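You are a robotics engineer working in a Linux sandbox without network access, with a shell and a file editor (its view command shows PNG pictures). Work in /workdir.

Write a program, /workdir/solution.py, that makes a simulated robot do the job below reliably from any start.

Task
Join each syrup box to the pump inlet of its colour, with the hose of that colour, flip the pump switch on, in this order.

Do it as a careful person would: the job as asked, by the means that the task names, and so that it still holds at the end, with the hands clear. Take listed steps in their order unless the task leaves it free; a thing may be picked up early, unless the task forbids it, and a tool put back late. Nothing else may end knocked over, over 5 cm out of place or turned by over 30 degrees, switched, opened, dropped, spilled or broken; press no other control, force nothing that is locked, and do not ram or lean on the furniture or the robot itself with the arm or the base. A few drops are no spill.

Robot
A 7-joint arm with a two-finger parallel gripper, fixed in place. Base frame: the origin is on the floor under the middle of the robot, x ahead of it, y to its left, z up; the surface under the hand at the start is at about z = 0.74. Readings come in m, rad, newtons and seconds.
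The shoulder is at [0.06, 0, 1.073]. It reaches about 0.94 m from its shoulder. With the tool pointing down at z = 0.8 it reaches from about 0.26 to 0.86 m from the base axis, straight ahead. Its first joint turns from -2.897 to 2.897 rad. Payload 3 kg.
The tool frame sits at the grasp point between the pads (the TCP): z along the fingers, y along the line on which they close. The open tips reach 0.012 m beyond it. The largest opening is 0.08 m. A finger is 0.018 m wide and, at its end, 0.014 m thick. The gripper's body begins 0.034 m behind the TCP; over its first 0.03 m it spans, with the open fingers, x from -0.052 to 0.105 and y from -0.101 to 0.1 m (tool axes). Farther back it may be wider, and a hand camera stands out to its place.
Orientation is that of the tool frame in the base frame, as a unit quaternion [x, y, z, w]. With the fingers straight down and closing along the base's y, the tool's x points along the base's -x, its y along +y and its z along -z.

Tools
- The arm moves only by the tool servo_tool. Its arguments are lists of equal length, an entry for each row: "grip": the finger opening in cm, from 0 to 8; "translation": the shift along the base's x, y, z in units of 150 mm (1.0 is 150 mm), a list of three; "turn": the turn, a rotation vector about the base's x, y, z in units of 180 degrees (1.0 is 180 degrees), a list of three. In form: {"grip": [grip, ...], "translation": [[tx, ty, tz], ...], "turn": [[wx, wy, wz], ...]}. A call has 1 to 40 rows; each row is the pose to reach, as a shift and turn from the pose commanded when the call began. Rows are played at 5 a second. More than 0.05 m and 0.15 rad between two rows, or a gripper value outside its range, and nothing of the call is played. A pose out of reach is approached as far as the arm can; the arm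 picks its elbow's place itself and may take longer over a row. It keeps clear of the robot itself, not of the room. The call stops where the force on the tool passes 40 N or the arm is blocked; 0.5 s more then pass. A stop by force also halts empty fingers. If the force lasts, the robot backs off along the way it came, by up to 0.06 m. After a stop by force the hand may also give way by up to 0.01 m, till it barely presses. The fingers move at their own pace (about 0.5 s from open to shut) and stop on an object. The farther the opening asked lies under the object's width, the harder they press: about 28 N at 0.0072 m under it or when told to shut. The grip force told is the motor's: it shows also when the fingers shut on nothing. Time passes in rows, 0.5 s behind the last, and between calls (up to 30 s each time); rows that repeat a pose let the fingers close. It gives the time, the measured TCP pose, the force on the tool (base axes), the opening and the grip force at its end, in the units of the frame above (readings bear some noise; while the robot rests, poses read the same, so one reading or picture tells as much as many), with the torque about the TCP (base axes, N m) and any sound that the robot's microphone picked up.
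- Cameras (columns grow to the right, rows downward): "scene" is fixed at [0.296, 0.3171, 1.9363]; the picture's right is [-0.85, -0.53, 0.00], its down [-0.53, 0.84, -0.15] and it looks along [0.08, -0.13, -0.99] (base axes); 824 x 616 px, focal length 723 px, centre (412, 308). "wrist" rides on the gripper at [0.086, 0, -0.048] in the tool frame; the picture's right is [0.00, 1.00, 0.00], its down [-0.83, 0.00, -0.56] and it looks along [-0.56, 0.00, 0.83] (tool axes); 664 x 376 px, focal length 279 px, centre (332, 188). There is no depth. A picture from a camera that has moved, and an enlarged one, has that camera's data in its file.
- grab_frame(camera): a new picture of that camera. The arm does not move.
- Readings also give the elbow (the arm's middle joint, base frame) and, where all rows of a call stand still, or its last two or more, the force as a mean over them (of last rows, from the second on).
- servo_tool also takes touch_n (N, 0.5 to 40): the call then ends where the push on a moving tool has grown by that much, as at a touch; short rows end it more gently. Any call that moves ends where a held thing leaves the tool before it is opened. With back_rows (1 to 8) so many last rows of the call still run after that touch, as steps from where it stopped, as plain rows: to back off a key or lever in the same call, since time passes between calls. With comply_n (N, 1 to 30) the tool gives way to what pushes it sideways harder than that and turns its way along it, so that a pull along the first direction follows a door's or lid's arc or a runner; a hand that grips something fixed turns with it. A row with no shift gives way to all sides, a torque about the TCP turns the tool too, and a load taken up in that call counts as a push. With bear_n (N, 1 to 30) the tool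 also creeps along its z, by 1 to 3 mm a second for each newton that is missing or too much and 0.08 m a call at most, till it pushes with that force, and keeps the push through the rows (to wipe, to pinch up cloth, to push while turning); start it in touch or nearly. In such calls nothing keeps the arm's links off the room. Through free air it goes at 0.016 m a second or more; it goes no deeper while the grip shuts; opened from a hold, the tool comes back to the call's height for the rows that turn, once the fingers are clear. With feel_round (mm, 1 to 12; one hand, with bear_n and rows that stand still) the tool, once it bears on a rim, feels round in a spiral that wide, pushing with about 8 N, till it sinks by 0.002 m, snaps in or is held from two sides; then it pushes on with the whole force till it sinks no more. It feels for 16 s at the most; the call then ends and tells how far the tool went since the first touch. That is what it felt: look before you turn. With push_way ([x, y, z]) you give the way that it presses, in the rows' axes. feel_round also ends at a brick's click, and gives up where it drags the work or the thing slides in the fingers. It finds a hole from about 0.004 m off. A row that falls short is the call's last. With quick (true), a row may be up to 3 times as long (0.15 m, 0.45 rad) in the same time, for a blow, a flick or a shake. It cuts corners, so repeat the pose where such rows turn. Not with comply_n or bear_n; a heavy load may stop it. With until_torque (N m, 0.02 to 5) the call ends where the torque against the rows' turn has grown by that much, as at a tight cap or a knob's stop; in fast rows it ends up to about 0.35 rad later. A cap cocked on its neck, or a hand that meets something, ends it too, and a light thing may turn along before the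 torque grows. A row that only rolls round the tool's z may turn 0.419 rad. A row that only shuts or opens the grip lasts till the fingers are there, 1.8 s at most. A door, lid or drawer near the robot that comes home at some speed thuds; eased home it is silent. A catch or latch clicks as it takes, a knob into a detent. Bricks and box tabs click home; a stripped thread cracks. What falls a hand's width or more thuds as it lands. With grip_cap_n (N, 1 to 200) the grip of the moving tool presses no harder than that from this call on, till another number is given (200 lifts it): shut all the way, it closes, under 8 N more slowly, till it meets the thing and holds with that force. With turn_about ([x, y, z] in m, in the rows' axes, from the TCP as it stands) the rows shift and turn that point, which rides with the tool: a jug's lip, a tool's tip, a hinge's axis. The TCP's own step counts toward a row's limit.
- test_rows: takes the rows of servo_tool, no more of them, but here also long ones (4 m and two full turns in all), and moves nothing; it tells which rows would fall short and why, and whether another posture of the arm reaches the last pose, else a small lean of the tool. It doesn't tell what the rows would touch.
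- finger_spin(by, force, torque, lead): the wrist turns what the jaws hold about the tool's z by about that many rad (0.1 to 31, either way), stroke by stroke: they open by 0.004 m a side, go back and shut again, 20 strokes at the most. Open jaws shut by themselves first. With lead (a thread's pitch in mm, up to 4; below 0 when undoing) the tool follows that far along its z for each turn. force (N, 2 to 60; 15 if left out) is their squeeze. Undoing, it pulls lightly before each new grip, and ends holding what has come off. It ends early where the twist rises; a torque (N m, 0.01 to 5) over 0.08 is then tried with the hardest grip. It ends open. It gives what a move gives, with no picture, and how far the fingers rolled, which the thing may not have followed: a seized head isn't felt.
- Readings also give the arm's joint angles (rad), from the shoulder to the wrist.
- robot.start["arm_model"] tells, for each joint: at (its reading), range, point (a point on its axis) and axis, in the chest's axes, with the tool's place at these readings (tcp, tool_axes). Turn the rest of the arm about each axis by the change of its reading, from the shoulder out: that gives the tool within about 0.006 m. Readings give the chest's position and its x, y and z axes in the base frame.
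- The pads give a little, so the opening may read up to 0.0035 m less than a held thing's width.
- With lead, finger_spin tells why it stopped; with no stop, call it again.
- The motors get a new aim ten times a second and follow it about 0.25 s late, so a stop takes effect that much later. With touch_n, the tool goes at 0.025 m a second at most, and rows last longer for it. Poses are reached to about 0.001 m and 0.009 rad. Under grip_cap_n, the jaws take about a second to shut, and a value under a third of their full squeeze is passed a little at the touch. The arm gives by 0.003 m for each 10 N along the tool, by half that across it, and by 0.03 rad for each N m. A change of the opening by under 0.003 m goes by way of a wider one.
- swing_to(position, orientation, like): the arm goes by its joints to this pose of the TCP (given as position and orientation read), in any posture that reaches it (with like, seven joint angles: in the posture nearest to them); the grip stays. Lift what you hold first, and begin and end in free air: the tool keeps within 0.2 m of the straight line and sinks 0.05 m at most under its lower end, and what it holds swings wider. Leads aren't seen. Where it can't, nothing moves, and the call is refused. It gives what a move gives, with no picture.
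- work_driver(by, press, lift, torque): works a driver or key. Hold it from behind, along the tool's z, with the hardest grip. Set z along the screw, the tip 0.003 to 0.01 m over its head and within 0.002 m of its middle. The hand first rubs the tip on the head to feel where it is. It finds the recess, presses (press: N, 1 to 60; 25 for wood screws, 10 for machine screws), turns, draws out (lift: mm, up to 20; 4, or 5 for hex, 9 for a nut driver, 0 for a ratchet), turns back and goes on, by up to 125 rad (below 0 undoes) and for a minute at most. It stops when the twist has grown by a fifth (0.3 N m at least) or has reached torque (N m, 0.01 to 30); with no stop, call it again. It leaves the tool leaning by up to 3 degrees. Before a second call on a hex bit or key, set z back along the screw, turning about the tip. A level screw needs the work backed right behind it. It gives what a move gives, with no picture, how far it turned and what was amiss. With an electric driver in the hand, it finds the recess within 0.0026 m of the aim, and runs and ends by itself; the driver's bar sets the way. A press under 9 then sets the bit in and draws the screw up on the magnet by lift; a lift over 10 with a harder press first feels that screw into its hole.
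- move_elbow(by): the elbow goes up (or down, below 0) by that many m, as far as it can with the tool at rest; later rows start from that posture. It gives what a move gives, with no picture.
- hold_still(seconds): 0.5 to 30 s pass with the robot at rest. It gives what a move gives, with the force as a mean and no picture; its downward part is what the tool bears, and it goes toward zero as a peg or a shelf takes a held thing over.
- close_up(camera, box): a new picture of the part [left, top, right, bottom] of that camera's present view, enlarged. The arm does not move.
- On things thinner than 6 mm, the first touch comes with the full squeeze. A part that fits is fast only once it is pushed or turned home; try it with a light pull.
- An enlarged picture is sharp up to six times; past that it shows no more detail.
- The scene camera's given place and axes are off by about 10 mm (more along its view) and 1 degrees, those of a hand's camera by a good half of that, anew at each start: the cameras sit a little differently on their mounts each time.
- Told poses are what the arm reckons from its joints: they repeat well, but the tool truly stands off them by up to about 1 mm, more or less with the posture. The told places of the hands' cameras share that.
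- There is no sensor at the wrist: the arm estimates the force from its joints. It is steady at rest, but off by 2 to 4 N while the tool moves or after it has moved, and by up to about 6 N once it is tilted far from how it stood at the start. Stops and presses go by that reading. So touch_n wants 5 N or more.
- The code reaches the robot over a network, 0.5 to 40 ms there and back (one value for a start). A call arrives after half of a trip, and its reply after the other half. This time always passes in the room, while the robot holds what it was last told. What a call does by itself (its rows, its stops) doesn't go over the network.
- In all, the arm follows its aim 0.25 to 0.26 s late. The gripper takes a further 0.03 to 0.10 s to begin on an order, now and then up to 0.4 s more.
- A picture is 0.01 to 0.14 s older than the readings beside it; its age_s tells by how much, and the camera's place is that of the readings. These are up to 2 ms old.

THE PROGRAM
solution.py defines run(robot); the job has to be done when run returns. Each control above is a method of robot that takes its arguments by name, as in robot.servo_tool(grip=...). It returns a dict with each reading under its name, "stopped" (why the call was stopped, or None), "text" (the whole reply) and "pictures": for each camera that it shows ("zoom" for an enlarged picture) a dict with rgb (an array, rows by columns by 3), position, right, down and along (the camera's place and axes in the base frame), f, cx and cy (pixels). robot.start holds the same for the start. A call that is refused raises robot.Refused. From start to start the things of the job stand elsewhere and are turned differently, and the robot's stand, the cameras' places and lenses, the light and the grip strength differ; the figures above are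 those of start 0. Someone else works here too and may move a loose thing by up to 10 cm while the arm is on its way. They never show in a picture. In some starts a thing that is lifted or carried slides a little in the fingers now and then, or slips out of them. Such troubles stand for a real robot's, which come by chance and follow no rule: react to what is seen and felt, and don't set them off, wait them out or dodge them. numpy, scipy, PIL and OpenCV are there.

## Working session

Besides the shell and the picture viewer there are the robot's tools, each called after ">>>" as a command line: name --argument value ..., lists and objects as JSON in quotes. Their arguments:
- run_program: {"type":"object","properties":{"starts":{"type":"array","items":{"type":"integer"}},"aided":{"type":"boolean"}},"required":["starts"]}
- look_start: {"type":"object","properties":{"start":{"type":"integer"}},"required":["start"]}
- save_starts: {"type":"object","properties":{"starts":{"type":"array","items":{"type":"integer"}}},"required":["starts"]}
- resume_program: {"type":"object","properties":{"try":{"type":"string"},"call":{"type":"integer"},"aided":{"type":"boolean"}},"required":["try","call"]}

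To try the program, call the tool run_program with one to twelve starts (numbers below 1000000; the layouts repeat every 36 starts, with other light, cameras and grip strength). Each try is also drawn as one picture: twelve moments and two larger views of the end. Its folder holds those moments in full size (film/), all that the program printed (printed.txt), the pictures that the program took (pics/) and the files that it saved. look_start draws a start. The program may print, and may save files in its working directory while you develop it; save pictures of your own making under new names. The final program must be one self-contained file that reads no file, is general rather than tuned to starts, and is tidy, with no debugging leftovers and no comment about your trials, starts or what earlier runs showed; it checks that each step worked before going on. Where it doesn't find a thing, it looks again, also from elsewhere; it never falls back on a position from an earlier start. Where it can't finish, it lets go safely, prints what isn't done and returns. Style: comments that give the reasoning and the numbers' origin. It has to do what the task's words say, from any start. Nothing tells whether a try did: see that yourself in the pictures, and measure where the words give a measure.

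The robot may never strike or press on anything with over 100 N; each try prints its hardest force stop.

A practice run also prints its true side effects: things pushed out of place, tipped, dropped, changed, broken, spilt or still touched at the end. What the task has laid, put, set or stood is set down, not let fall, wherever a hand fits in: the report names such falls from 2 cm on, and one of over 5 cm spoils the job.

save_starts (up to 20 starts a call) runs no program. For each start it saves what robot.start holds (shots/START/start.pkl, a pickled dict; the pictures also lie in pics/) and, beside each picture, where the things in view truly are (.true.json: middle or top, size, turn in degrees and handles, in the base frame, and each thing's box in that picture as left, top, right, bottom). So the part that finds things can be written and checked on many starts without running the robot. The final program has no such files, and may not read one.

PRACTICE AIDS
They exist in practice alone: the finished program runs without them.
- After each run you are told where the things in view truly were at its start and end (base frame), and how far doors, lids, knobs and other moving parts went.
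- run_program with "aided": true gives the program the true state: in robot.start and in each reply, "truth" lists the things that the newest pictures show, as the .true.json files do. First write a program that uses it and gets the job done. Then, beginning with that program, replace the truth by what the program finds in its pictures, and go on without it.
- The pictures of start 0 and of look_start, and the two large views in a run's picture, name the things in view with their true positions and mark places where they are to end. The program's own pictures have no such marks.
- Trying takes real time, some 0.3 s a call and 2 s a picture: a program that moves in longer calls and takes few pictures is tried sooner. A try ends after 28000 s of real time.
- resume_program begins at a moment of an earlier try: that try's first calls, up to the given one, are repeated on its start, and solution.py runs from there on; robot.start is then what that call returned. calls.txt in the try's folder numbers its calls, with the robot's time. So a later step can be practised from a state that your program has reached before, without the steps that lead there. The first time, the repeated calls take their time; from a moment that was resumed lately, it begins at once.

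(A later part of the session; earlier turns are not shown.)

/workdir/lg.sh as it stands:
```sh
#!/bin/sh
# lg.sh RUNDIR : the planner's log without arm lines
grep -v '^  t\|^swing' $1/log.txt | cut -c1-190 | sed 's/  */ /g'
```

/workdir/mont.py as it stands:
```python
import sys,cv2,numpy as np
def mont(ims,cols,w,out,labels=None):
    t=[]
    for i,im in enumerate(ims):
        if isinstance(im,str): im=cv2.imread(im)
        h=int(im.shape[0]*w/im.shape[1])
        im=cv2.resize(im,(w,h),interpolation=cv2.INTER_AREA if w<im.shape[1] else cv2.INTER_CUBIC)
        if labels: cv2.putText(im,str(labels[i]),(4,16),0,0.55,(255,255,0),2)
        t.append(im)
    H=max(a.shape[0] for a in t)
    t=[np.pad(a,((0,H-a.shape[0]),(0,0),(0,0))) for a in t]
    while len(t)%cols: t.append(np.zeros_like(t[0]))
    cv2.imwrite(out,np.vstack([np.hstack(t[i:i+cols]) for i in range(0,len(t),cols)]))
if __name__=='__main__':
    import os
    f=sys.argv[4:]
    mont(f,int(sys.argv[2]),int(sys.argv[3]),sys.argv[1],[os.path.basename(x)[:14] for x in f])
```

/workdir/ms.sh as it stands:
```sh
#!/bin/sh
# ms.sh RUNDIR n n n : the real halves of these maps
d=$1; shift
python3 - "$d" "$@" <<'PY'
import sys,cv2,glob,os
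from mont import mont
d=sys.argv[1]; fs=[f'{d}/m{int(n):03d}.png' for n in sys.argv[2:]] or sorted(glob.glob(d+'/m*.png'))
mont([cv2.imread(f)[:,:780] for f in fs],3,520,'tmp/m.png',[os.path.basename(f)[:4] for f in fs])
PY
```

View /workdir/tmp/m.png

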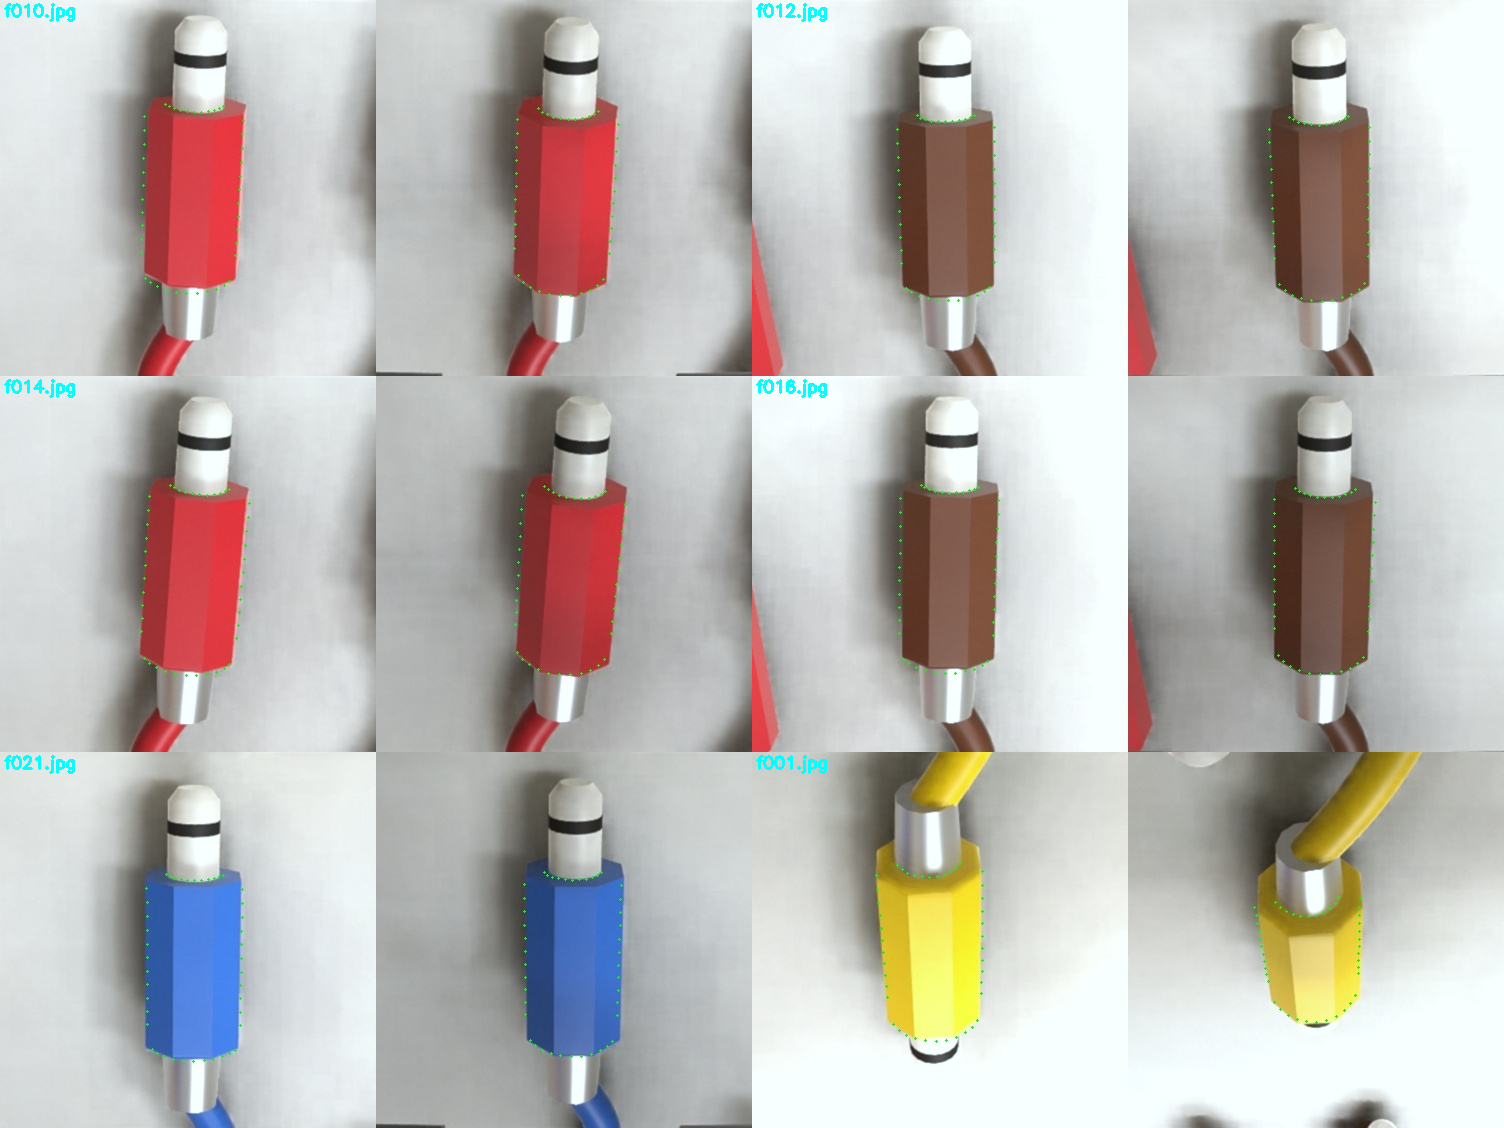

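```bash
cd /workdir && ./lg.sh runs/018_start41 | grep -v '^aim\|^box\|^pick' | cut -c1-150; ./ms.sh runs/018_start41
```

```text
cal 24 [ 2.2 -4.4 -0.1] [0.51 0.09 0.08] [0.30022547 0.51307437 0.79990196] 0.12913765919141812 [160. 148. 132.]
edge -0.24199999999999994
MAP m000
JOIN ('green', 'inlet')
fit green [0.2083 0.3138 0.748 ] [143.7 -3. ] agree 40.0
SEATED ('green', 'inlet')
MAP m004
MAP m005
JOIN ('brown', 'inlet')
fit brown [0.1173 0.4228 0.7457] [-42. 8.2] agree 38.0
TROUBLE the plug lies too steeply
MAP m007
JOIN ('brown', 'inlet')
fit brown [0.1172 0.4233 0.7464] [-42.3 8.2] agree 37.0
TROUBLE the plug lies too steeply
MAP m009
JOIN ('red', 'inlet')
fit red [0.2029 0.4515 0.7469] [-40.5 7.8] agree 41.0
FEEL
SEATED ('red', 'inlet')
MAP m014
shift? ('brown', 'inlet') seen cost 2.1 plug [-192. 65.] -88 to [-192. 45.] -98 grip [-196. 115.] 76 0 z13 to [-182. 95.] 66
shift? ('blue', 'inlet') seen cost 3.5 plug [-33. 45.] -87 to [-122. 185.] -87 grip [-60. 260.] 15 0 z13 to [-171. 400.] 15
MOVE ('brown', 'inlet')
MAP m017
JOIN ('brown', 'inlet')
fit brown [0.1386 0.4139 0.7475] [-44.9 8.6] agree 37.0
TROUBLE the plug lies too steeply
MAP m019
JOIN ('brown', 'inlet')
fit brown [0.1387 0.4138 0.7475] [-45.3 10. ] agree 36.5
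TROUBLE the plug lies too steeply
MAP m021
shift? ('blue', 'inlet') seen cost 3.7 plug [-32. 46.] -85 to [-122. 186.] -85 grip [-72. 252.] 19 0 z13 to [-183. 392.] 19
shift? ('brown', 'inlet') seen cost 1.6 plug [-183. 43.] -89 to [-182. 23.] -99 grip [-182. 100.] 69 0 z13 to [-165. 79.] 59
JOIN ('brown', 'box')
fit brown [-0.1338 0.6432 0.7478] [137.8 -3. ] agree 30.0
SEATED ('brown', 'box')
MAP m025
shift? ('blue', 'inlet') seen cost 3.8 plug [-32. 46.] -83 to [-162. 26.] -108 grip [-65. 185.] -5 25 z16 to [-147. 166.] -30
MOVE ('blue', 'inlet')
MAP m028
JOIN ('blue', 'inlet')
fit blue [0.2015 0.447 0.7457] [-35.9 6.4] agree 40.5
FEEL
SEATED ('blue', 'inlet')
MAP m033
shift? ('yellow', 'inlet') seen cost 2.1 plug [-103. -69.] 88 to [-192. -69.] 98 grip [-136. -222.] 39 0 z13 to [-214. -225.] 49
shift? ('orange', 'inlet') seen cost 3.7 plug [-56. -99.] 85 to [-172. -79.] 85 grip [ -77. -241.] 11 25 z16 to [-208. -221.] 11
MOVE ('yellow', 'inlet')
MAP m036
JOIN ('yellow', 'inlet')
fit yellow [0.2328 0.3412 0.7477] [130.5 -2. ] agree 43.5
SEATED ('yellow', 'inlet')
MAP m040
shift? ('orange', 'inlet') seen cost 4.1 plug [-55. -98.] 87 to [-132. -158.] 87 grip [ -86. -296.] -26 0 z13 to [-183. -356.] -26
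MOVE ('orange', 'inlet')
MAP m043
shift? ('orange', 'inlet') seen cost 3.2 plug [-169. -154.] 88 to [-132. -214.] 88 grip [-181. -356.] -27 0 z13 to [-124. -416.] -27
MOVE ('orange', 'inlet')
MAP m046
shift? ('orange', 'inlet') seen cost 3.3 plug [-164. -219.] 110 to [-162. -279.] 135 grip [-144. -275.] -46 0 z13 to [-114. -321.] -21
MOVE ('orange', 'inlet')
MAP m049
JOIN ('orange', 'inlet')
fit orange [0.3864 0.2211 0.7486] [169.6 -2. ] agree 27.5
refused it found no way there; nothing moved [ 1.28 0.44 0.03 2.1 2.6 -0.34 -2.15]
SEATED ('orange', 'inlet')
MAP m053
fetch? ('green', 'box') GUESS cost 3.0 plug [-349. -201.] -162 to [-160. -385.] -95 grip [-233. -145.] 44 25 z16 to [-149. -256.] 111
fetch? ('yellow', 'box') seen cost 2.8 plug [-233. -286.] -106 to [-173. -339.] -95 grip [-202. -216.] 53 25 z16 to [-164. -237.] 72
fetch? ('orange', 'box') seen cost 2.4 plug [-202. -273.] -99 to [-140. -314.] -85 grip [-201. -225.] 46 0 z13 to [-146. -247.] 52
MOVE ('green', 'box')
TROUBLE a pose is out of reach
MAP m054
fetch? ('green', 'box') GUESS cost 3.3 plug [-349. -201.] -162 to [-169. -366.] -90 grip [-228. -133.] 44 25 z16 to [-169. -229.] 116
fetch? ('yellow', 'box') seen cost 5.3 plug [-234. -286.] -109 to [-163. -343.] -95 grip [-190. -199.] 62 0 z13 to [-153. -221.] 84
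fetch? ('orange', 'box') seen cost 2.1 plug [-203. -273.] -101 to [-135. -315.] -85 grip [-195. -218.] 56 0 z13 to [-142. -239.] 69
MOVE ('green', 'box')
TROUBLE a pose is out of reach
MAP m055
fetch? ('yellow', 'box') seen cost 5.3 plug [-233. -286.] -105 to [-163. -343.] -95 grip [-190. -199.] 63 0 z13 to [-153. -221.] 84
fetch? ('green', 'box') GUESS cost 3.7 plug [-349. -202.] -162 to [-161. -384.] -95 grip [-234. -147.] 43 25 z16 to [-150. -257.] 110
fetch? ('orange', 'box') seen cost 2.1 plug [-202. -273.] -97 to [-135. -315.] -85 grip [-195. -218.] 55 0 z13 to [-142. -239.] 68
MOVE ('orange', 'box')
MAP m060
fetch? ('yellow', 'box') seen cost 6.8 plug [-165. -309.] -84 to [-178. -337.] -95 grip [-170. -256.] 72 0 z13 to [-170. -245.] 61
fetch? ('green', 'box') GUESS cost 4.2 plug [-349. -199.] -162 to [-161. -384.] -95 grip [-235. -149.] 41 25 z16 to [-150. -258.] 108
fetch? ('orange', 'box') seen cost 5.1 plug [-147. -285.] -85 to [-110. -311.] -70 grip [-155. -235.] 75 0 z13 to [-139. -232.] 86
MOVE ('green', 'box')
TROUBLE a pose is out of reach
MAP m061
fetch? ('yellow', 'box') seen cost 7.0 plug [-165. -309.] -83 to [-178. -337.] -95 grip [-172. -257.] 74 0 z13 to [-170. -246.] 61
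fetch? ('green', 'box') GUESS cost 4.7 plug [-348. -201.] -162 to [-156. -386.] -95 grip [-227. -133.] 42 25 z16 to [-144. -249.] 109
fetch? ('orange', 'box') seen cost 5.5 plug [-147. -284.] -85 to [-224. -269.] -105 grip [-153. -227.] 71 0 z13 to [-200. -180.] 50
MOVE ('green', 'box')
TROUBLE a pose is out of reach
MAP m062
fetch? ('yellow', 'box') seen cost 6.9 plug [-165. -309.] -84 to [-165. -343.] -95 grip [-161. -230.] 74 0 z13 to [-155. -224.] 72
fetch? ('orange', 'box') seen cost 5.3 plug [-147. -286.] -83 to [-224. -269.] -105 grip [-153. -227.] 72 0 z13 to [-200. -180.] 51
fetch? ('green', 'box') GUESS cost 5.0 plug [-350. -201.] -162 to [-161. -385.] -95 grip [-234. -147.] 42 25 z16 to [-150. -257.] 109
MOVE ('yellow', 'box')
MAP m067
fetch? ('yellow', 'box') seen cost 6.3 plug [-174. -303.] -88 to [-161. -345.] -95 grip [-163. -216.] 74 0 z13 to [-150. -217.] 76
fetch? ('orange', 'box') seen cost 4.9 plug [-149. -278.] -82 to [-122. -318.] -85 grip [-155. -212.] 71 0 z13 to [-131. -215.] 72
fetch? ('green', 'box') GUESS cost 5.3 plug [-350. -200.] -162 to [-191. -379.] -110 grip [-223. -125.] 41 25 z16 to [-142. -245.] 93
MOVE ('orange', 'box')
TROUBLE the fingers did not close on the hose alone
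MAP m070
fetch? ('yellow', 'box') seen cost 3.3 plug [-186. -303.] -91 to [-157. -353.] -100 grip [-189. -272.] 91 0 z13 to [-145. -286.] 76
fetch? ('green', 'box') GUESS cost 5.1 plug [-349. -200.] -162 to [-161. -384.] -95 grip [-234. -147.] 41 25 z16 to [-150. -257.] 108
fetch? ('orange', 'box') seen cost 4.0 plug [-151. -276.] -78 to [-122. -310.] -70 grip [-156. -254.] 131 25 z27 to [-146. -246.] 137
MOVE ('yellow', 'box')
MAP m075
JOIN ('yellow', 'box')
fit yellow [0.4153 0.1743 0.7482] [-42.8 -1.5] agree 31.0
refused it found no way there; nothing moved [-0.77 -0.08 1.33 2.86 -1.32 0.18 1.81]
SEATED ('yellow', 'box')
MAP m079
JOIN ('blue', 'box')
fit blue [-0.0455 0.5872 0.7487] [137.6 -2.4] agree 33.5
SEATED ('blue', 'box')
MAP m083
fetch? ('red', 'box') GUESS cost 1.5 plug [-344. 214.] 159 to [-156. 386.] 95 grip [-224. 146.] 124 0 z13 to [-144. 249.] 60
MOVE ('red', 'box')
MAP m088
JOIN ('red', 'box')
fit red [-0.0761 0.6213 0.7482] [139.4 -1.1] agree 39.0
SEATED ('red', 'box')
MAP m092
fetch? ('brown', 'inlet') GUESS cost 2.1 plug [-307. 91.] -148 to [-185. 4.] -90 grip [-213. 132.] 22 0 z13 to [-185. 112.] 80
MOVE ('brown', 'inlet')
MAP m097
fetch? ('brown', 'inlet') GUESS cost 0.8 plug [-289. 58.] -141 to [-184. -12.] -95 grip [-226. 87.] -179 0 z13 to [-178. 58.] -133
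MOVE ('brown', 'inlet')
MAP m102
JOIN ('brown', 'inlet')
fit brown [0.1839 0.3669 0.7473] [-83.4 5.6] agree 36.5
FEEL
SEATED ('brown', 'inlet')
MAP m107
MAP m108
```

View /workdir/tmp/m.png

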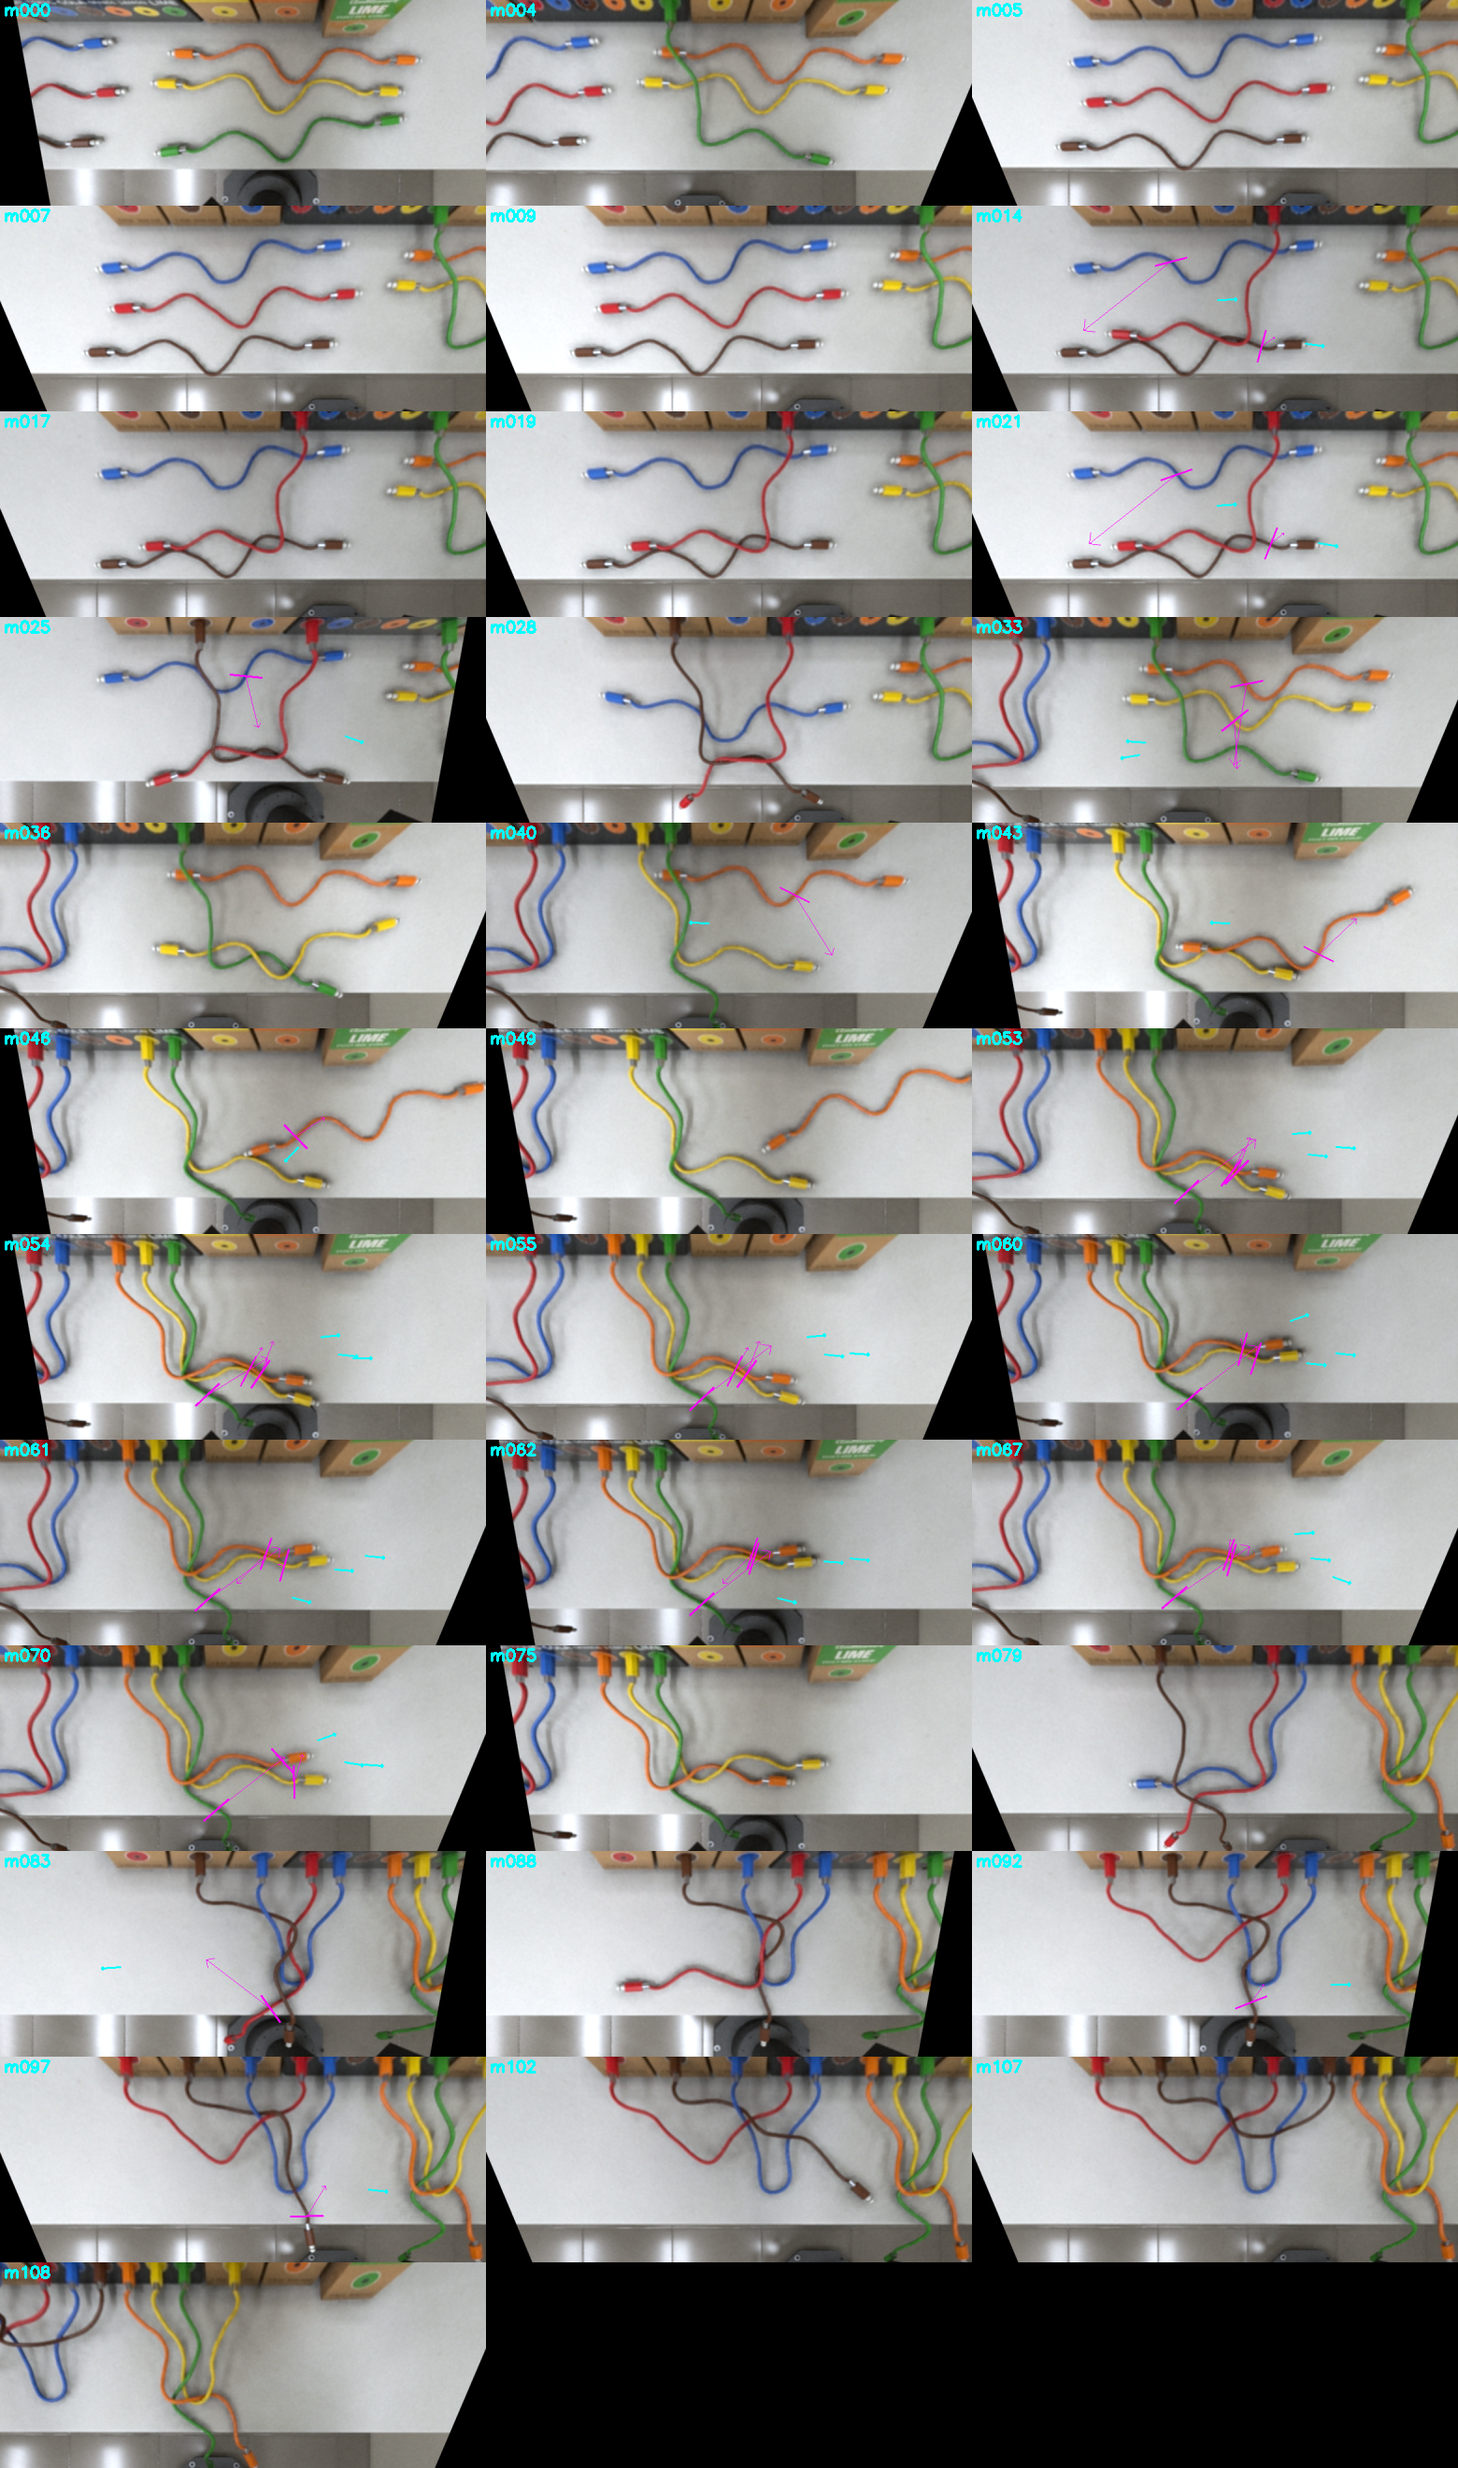

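```bash
cd /workdir && ./lg.sh runs/018_start36 | grep -v '^aim\|^box\|^pick' | cut -c1-140; ./ms.sh runs/018_start36; grep -n -B14 -m1 'found no way$' runs/018_start69/log.txt | cut -c1-230 | sed 's/ F \[[^]]*\]//'
```

```text
cal 24 [-4. -7.7 -3.1] [ 0.15 0.63 -0.24] [0.52427476 0.14991841 0.00354271] 0.11750512314734687 [158. 147.5 128.5]
edge -0.24099999999999994
MAP m000
JOIN ('green', 'inlet')
fit green [0.3421 0.1232 0.7472] [88.3 -2.3] agree 42.5
SEATED ('green', 'inlet')
MAP m004
MAP m005
JOIN ('brown', 'inlet')
fit brown [0.3349 0.2121 0.7452] [-86.6 8.2] agree 39.5
TROUBLE the plug lies too steeply
MAP m007
JOIN ('brown', 'inlet')
fit brown [0.335 0.2112 0.746 ] [-86.7 10.9] agree 37.5
TROUBLE the plug lies too steeply
MAP m009
shift? ('brown', 'inlet') seen cost 0.6 plug [-189. 60.] -90 to [-141. 60.] -90 grip [-193. 116.] 71 0 z13 to [-138. 116.] 71
shift? ('blue', 'inlet') GUESS cost 3.2 plug [-64. 86.] -86 to [-141. 206.] -86 grip [-82. 390.] -41 0 z13 to [-189. 510.] -41
shift? ('red', 'inlet') seen cost 2.0 plug [-35. -26.] -81 to [-131. -6.] -81 grip [-101. 120.] -18 0 z13 to [-213. 140.] -18
MOVE ('brown', 'inlet')
MAP m012
JOIN ('brown', 'inlet')
fit brown [0.3898 0.2122 0.7456] [-84.8 7.5] agree 36.0
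SEATED ('brown', 'inlet')
MAP m016
shift? ('blue', 'inlet') GUESS cost 2.4 plug [-65. 85.] -86 to [-151. 205.] -86 grip [-80. 390.] -41 0 z13 to [-197. 510.] -41
shift? ('red', 'inlet') seen cost 2.5 plug [-36. -26.] -81 to [-151. 94.] -91 grip [-110. 144.] 80 0 z13 to [-213. 274.] 70
MOVE ('blue', 'inlet')
MAP m019
shift? ('red', 'inlet') seen cost 2.4 plug [-29. 114.] -72 to [-141. 114.] -97 grip [-121. 241.] -18 0 z13 to [-187. 268.] -43
shift? ('blue', 'inlet') GUESS cost 4.0 plug [-78. 225.] -67 to [-181. 205.] -92 grip [-100. 346.] -27 0 z13 to [-162. 324.] -52
MOVE ('red', 'inlet')
MAP m022
JOIN ('red', 'inlet')
fit red [0.3689 0.2625 0.7474] [-89.8 10.2] agree 42.0
TROUBLE the plug lies too steeply
MAP m024
JOIN ('red', 'inlet')
fit red [0.3688 0.2622 0.7482] [-89.7 10.9] agree 40.0
TROUBLE the plug lies too steeply
MAP m026
shift? ('blue', 'inlet') seen cost 5.7 plug [-77. 237.] -71 to [-201. 197.] -121 grip [-135. 360.] -8 0 z13 to [-152. 320.] -58
shift? ('red', 'inlet') seen cost 0.8 plug [-155. 113.] -88 to [-131. 113.] -88 grip [-155. 175.] 70 0 z13 to [-124. 175.] 70
MOVE ('red', 'inlet')
MAP m029
shift? ('yellow', 'inlet') seen cost 2.7 plug [-110. -103.] 88 to [-131. -183.] 88 grip [-144. -296.] -50 0 z13 to [-185. -376.] -50
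shift? ('orange', 'inlet') seen cost 3.5 plug [-79. -90.] 90 to [-181. -70.] 90 grip [-103. -288.] -45 0 z13 to [-225. -268.] -45
MOVE ('yellow', 'inlet')
MAP m032
shift? ('yellow', 'inlet') seen cost 3.9 plug [-145. -182.] 88 to [-141. -202.] 88 grip [-163. -322.] 34 0 z13 to [-155. -342.] 34
shift? ('orange', 'inlet') seen cost 2.6 plug [-79. -89.] 90 to [-171. -69.] 90 grip [-103. -242.] 41 0 z13 to [-211. -222.] 41
MOVE ('orange', 'inlet')
MAP m035
JOIN ('orange', 'inlet')
fit orange [0.3677 0.0781 0.7479] [78.5 -2.2] agree 42.5
SEATED ('orange', 'inlet')
MAP m039
shift? ('yellow', 'inlet') seen cost 3.5 plug [-142. -151.] 85 to [-191. -191.] 95 grip [-160. -368.] -39 0 z13 to [-182. -407.] -29
MOVE ('yellow', 'inlet')
MAP m042
shift? ('yellow', 'inlet') seen cost 3.8 plug [-158. -193.] 80 to [-201. -193.] 105 grip [-184. -330.] 32 0 z13 to [-152. -328.] 57
JOIN ('yellow', 'box')
fit yellow [ 0.3558 -0.3934 0.7461] [-86. 5.] agree 34.0
refused it found no way there; nothing moved [ 0.72 0.23 -0.77 2.71 1.63 -0.04 -1.11]
refused it found no way there; nothing moved [ 0.72 0.16 -0.78 2.77 1.67 -0.07 -1.17]
SEATED ('yellow', 'box')
MAP m046
fetch? ('orange', 'box') GUESS cost 4.0 plug [-151. -286.] -113 to [-147. -310.] -95 grip [-158. -141.] 155 0 z13 to [-133. -153.] 173
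MOVE ('orange', 'box')
MAP m051
fetch? ('yellow', 'inlet') GUESS cost 2.7 plug [-356. -245.] -167 to [-160. -457.] -95 grip [-229. -226.] 161 25 z16 to [-148. -326.] -127
fetch? ('orange', 'box') seen cost 3.0 plug [-173. -261.] -91 to [-150. -309.] -95 grip [-153. -157.] -74 25 z18 to [-137. -159.] -68
MOVE ('yellow', 'inlet')
TROUBLE the arm found no way
TROUBLE the arm found no way
TROUBLE the arm found no way
TROUBLE the arm found no way
TROUBLE the arm found no way
MAP m056
JOIN ('orange', 'box')
fit orange [ 0.3516 -0.1105 0.7474] [-91. -1.2] agree 35.0
SEATED ('orange', 'box')
MAP m060
JOIN ('yellow', 'inlet')
fit yellow [ 0.3983 -0.2938 0.7471] [-77.1 -0.9] agree 38.0
SEATED ('yellow', 'inlet')
MAP m064
JOIN ('red', 'inlet')
fit red [0.3993 0.2639 0.7477] [-83.7 10.8] agree 40.5
TROUBLE the plug lies too steeply
MAP m066
JOIN ('red', 'inlet')
fit red [0.3993 0.2642 0.7468] [-83.9 10.3] agree 42.5
TROUBLE the plug lies too steeply
MAP m068
shift? ('blue', 'inlet') seen cost 4.0 plug [-77. 237.] -77 to [-181. 197.] -102 grip [-135. 361.] -9 0 z13 to [-195. 333.] -34
MOVE ('blue', 'inlet')
MAP m071
shift? ('blue', 'inlet') seen cost 2.7 plug [-160. 198.] -85 to [-121. 198.] -85 grip [-167. 264.] 71 0 z13 to [-121. 264.] 71
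MOVE ('blue', 'inlet')
MAP m074
JOIN ('blue', 'inlet')
fit blue [0.4094 0.3492 0.7464] [-78.8 7.7] agree 40.5
SEATED ('blue', 'inlet')
MAP m078
JOIN ('red', 'box')
fit red [0.3017 0.5999 0.7478] [95.3 -1.8] agree 41.5
SEATED ('red', 'box')
MAP m082
fetch? ('blue', 'box') GUESS cost 5.7 plug [-196. 294.] 124 to [-137. 362.] 100 grip [-200. 128.] 66 0 z13 to [-111. 212.] 42
fetch? ('brown', 'box') GUESS cost 4.9 plug [-365. 30.] 178 to [-158. 306.] 95 grip [-232. 15.] 145 0 z13 to [-146. 171.] 62
fetch? ('red', 'inlet') seen cost 4.6 plug [-157. 106.] -79 to [-198. 626.] 95 grip [-166. 135.] -57 0 z13 to [-190. 538.] 111
MOVE ('blue', 'box')
MAP m087
JOIN ('red', 'inlet')
fit red [0.3172 0.2441 0.7506] [-97.4 10.3] agree 38.5
TROUBLE the plug lies too steeply
MAP m089
JOIN ('blue', 'box')
fit blue [0.3897 0.4897 0.7484] [76.1 -3.7] agree 29.5
SEATED ('blue', 'box')
MAP m093
MAP m094
575-  t542.0 [0.4011, -0.0335, 0.7766] [-100.2, 24.9, 0.0] w 0.0043 q [-0.5, 0.3, 0.5, 2.7, -1.2, 0.6, -3.5]   
576-  t543.9 [0.4017, -0.0332, 0.757] [-100.3, 25.0, -0.1] w 0.0043 q [-0.5, 0.4, 0.4, 2.7, -1.3, 0.6, -3.4]   
577-  t544.9 [0.4016, -0.0331, 0.7574] [-100.2, 24.9, 0.0] w 0.0263 q [-0.5, 0.4, 0.4, 2.7, -1.3, 0.6, -3.4]   
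578-  t545.8 [0.4012, -0.0342, 0.7724] [-100.2, 25.0, 0.0] w 0.0263 q [-0.5, 0.3, 0.4, 2.7, -1.2, 0.6, -3.5]   
579-  t546.7 [0.4012, -0.0343, 0.7724] [-100.2, 24.9, 0.0] w 0.0602 q [-0.5, 0.3, 0.4, 2.7, -1.2, 0.6, -3.5]   
580-  t548.1 [0.4008, -0.0337, 0.8324] [-100.3, 24.8, 0.0] w 0.0602 q [-1.4, 0.2, 1.4, 2.8, -1.0, 0.7, -3.6]   
581-  t549.1 [0.4014, -0.0338, 0.853] [-100.3, 24.8, 0.0] w 0.0263 q [-1.7, 0.3, 1.7, 2.8, -1.1, 0.8, -3.6]   
582-  t550.3 [0.4011, -0.0337, 0.9398] [-100.3, 24.7, 0.1] w 0.0263 q [-1.9, 0.8, 2.0, 2.7, -1.1, 1.4, -3.6]   
583-swing [-0.1 -0.2 -0.   2.3 -0.   1.4 -0.1] margin 0.72
584-  t551.6 [0.4156, -0.0324, 0.9673] [-100.8, 24.6, 5.2] w 0.0263 q [-1.7, 1.2, 1.9, 2.7, -1.3, 1.8, -3.5]   
585-  t552.7 [0.42, -0.0317, 0.9766] [-99.7, 22.3, 0.7] w 0.0263 q [-1.6, 1.4, 1.9, 2.6, -1.3, 1.9, -3.6]   
586-  t553.6 [0.4235, -0.0318, 0.9846] [-99.2, 20.0, -5.2] w 0.0263 q [-1.6, 1.4, 1.9, 2.5, -1.3, 2.0, -3.6]   
587-swing by rows
588-  t554.6 [0.425, -0.0301, 0.9878] [-93.2, 17.5, -4.7] w 0.0263 q [-1.5, 1.7, 2.0, 2.5, -1.4, 2.2, -3.6]    row 2 (row 2: joint 2, 7 at its end (1 is at the shoulder); short by 0.002 m and 0.087 rad)
589:TROUBLE the arm found no way
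```

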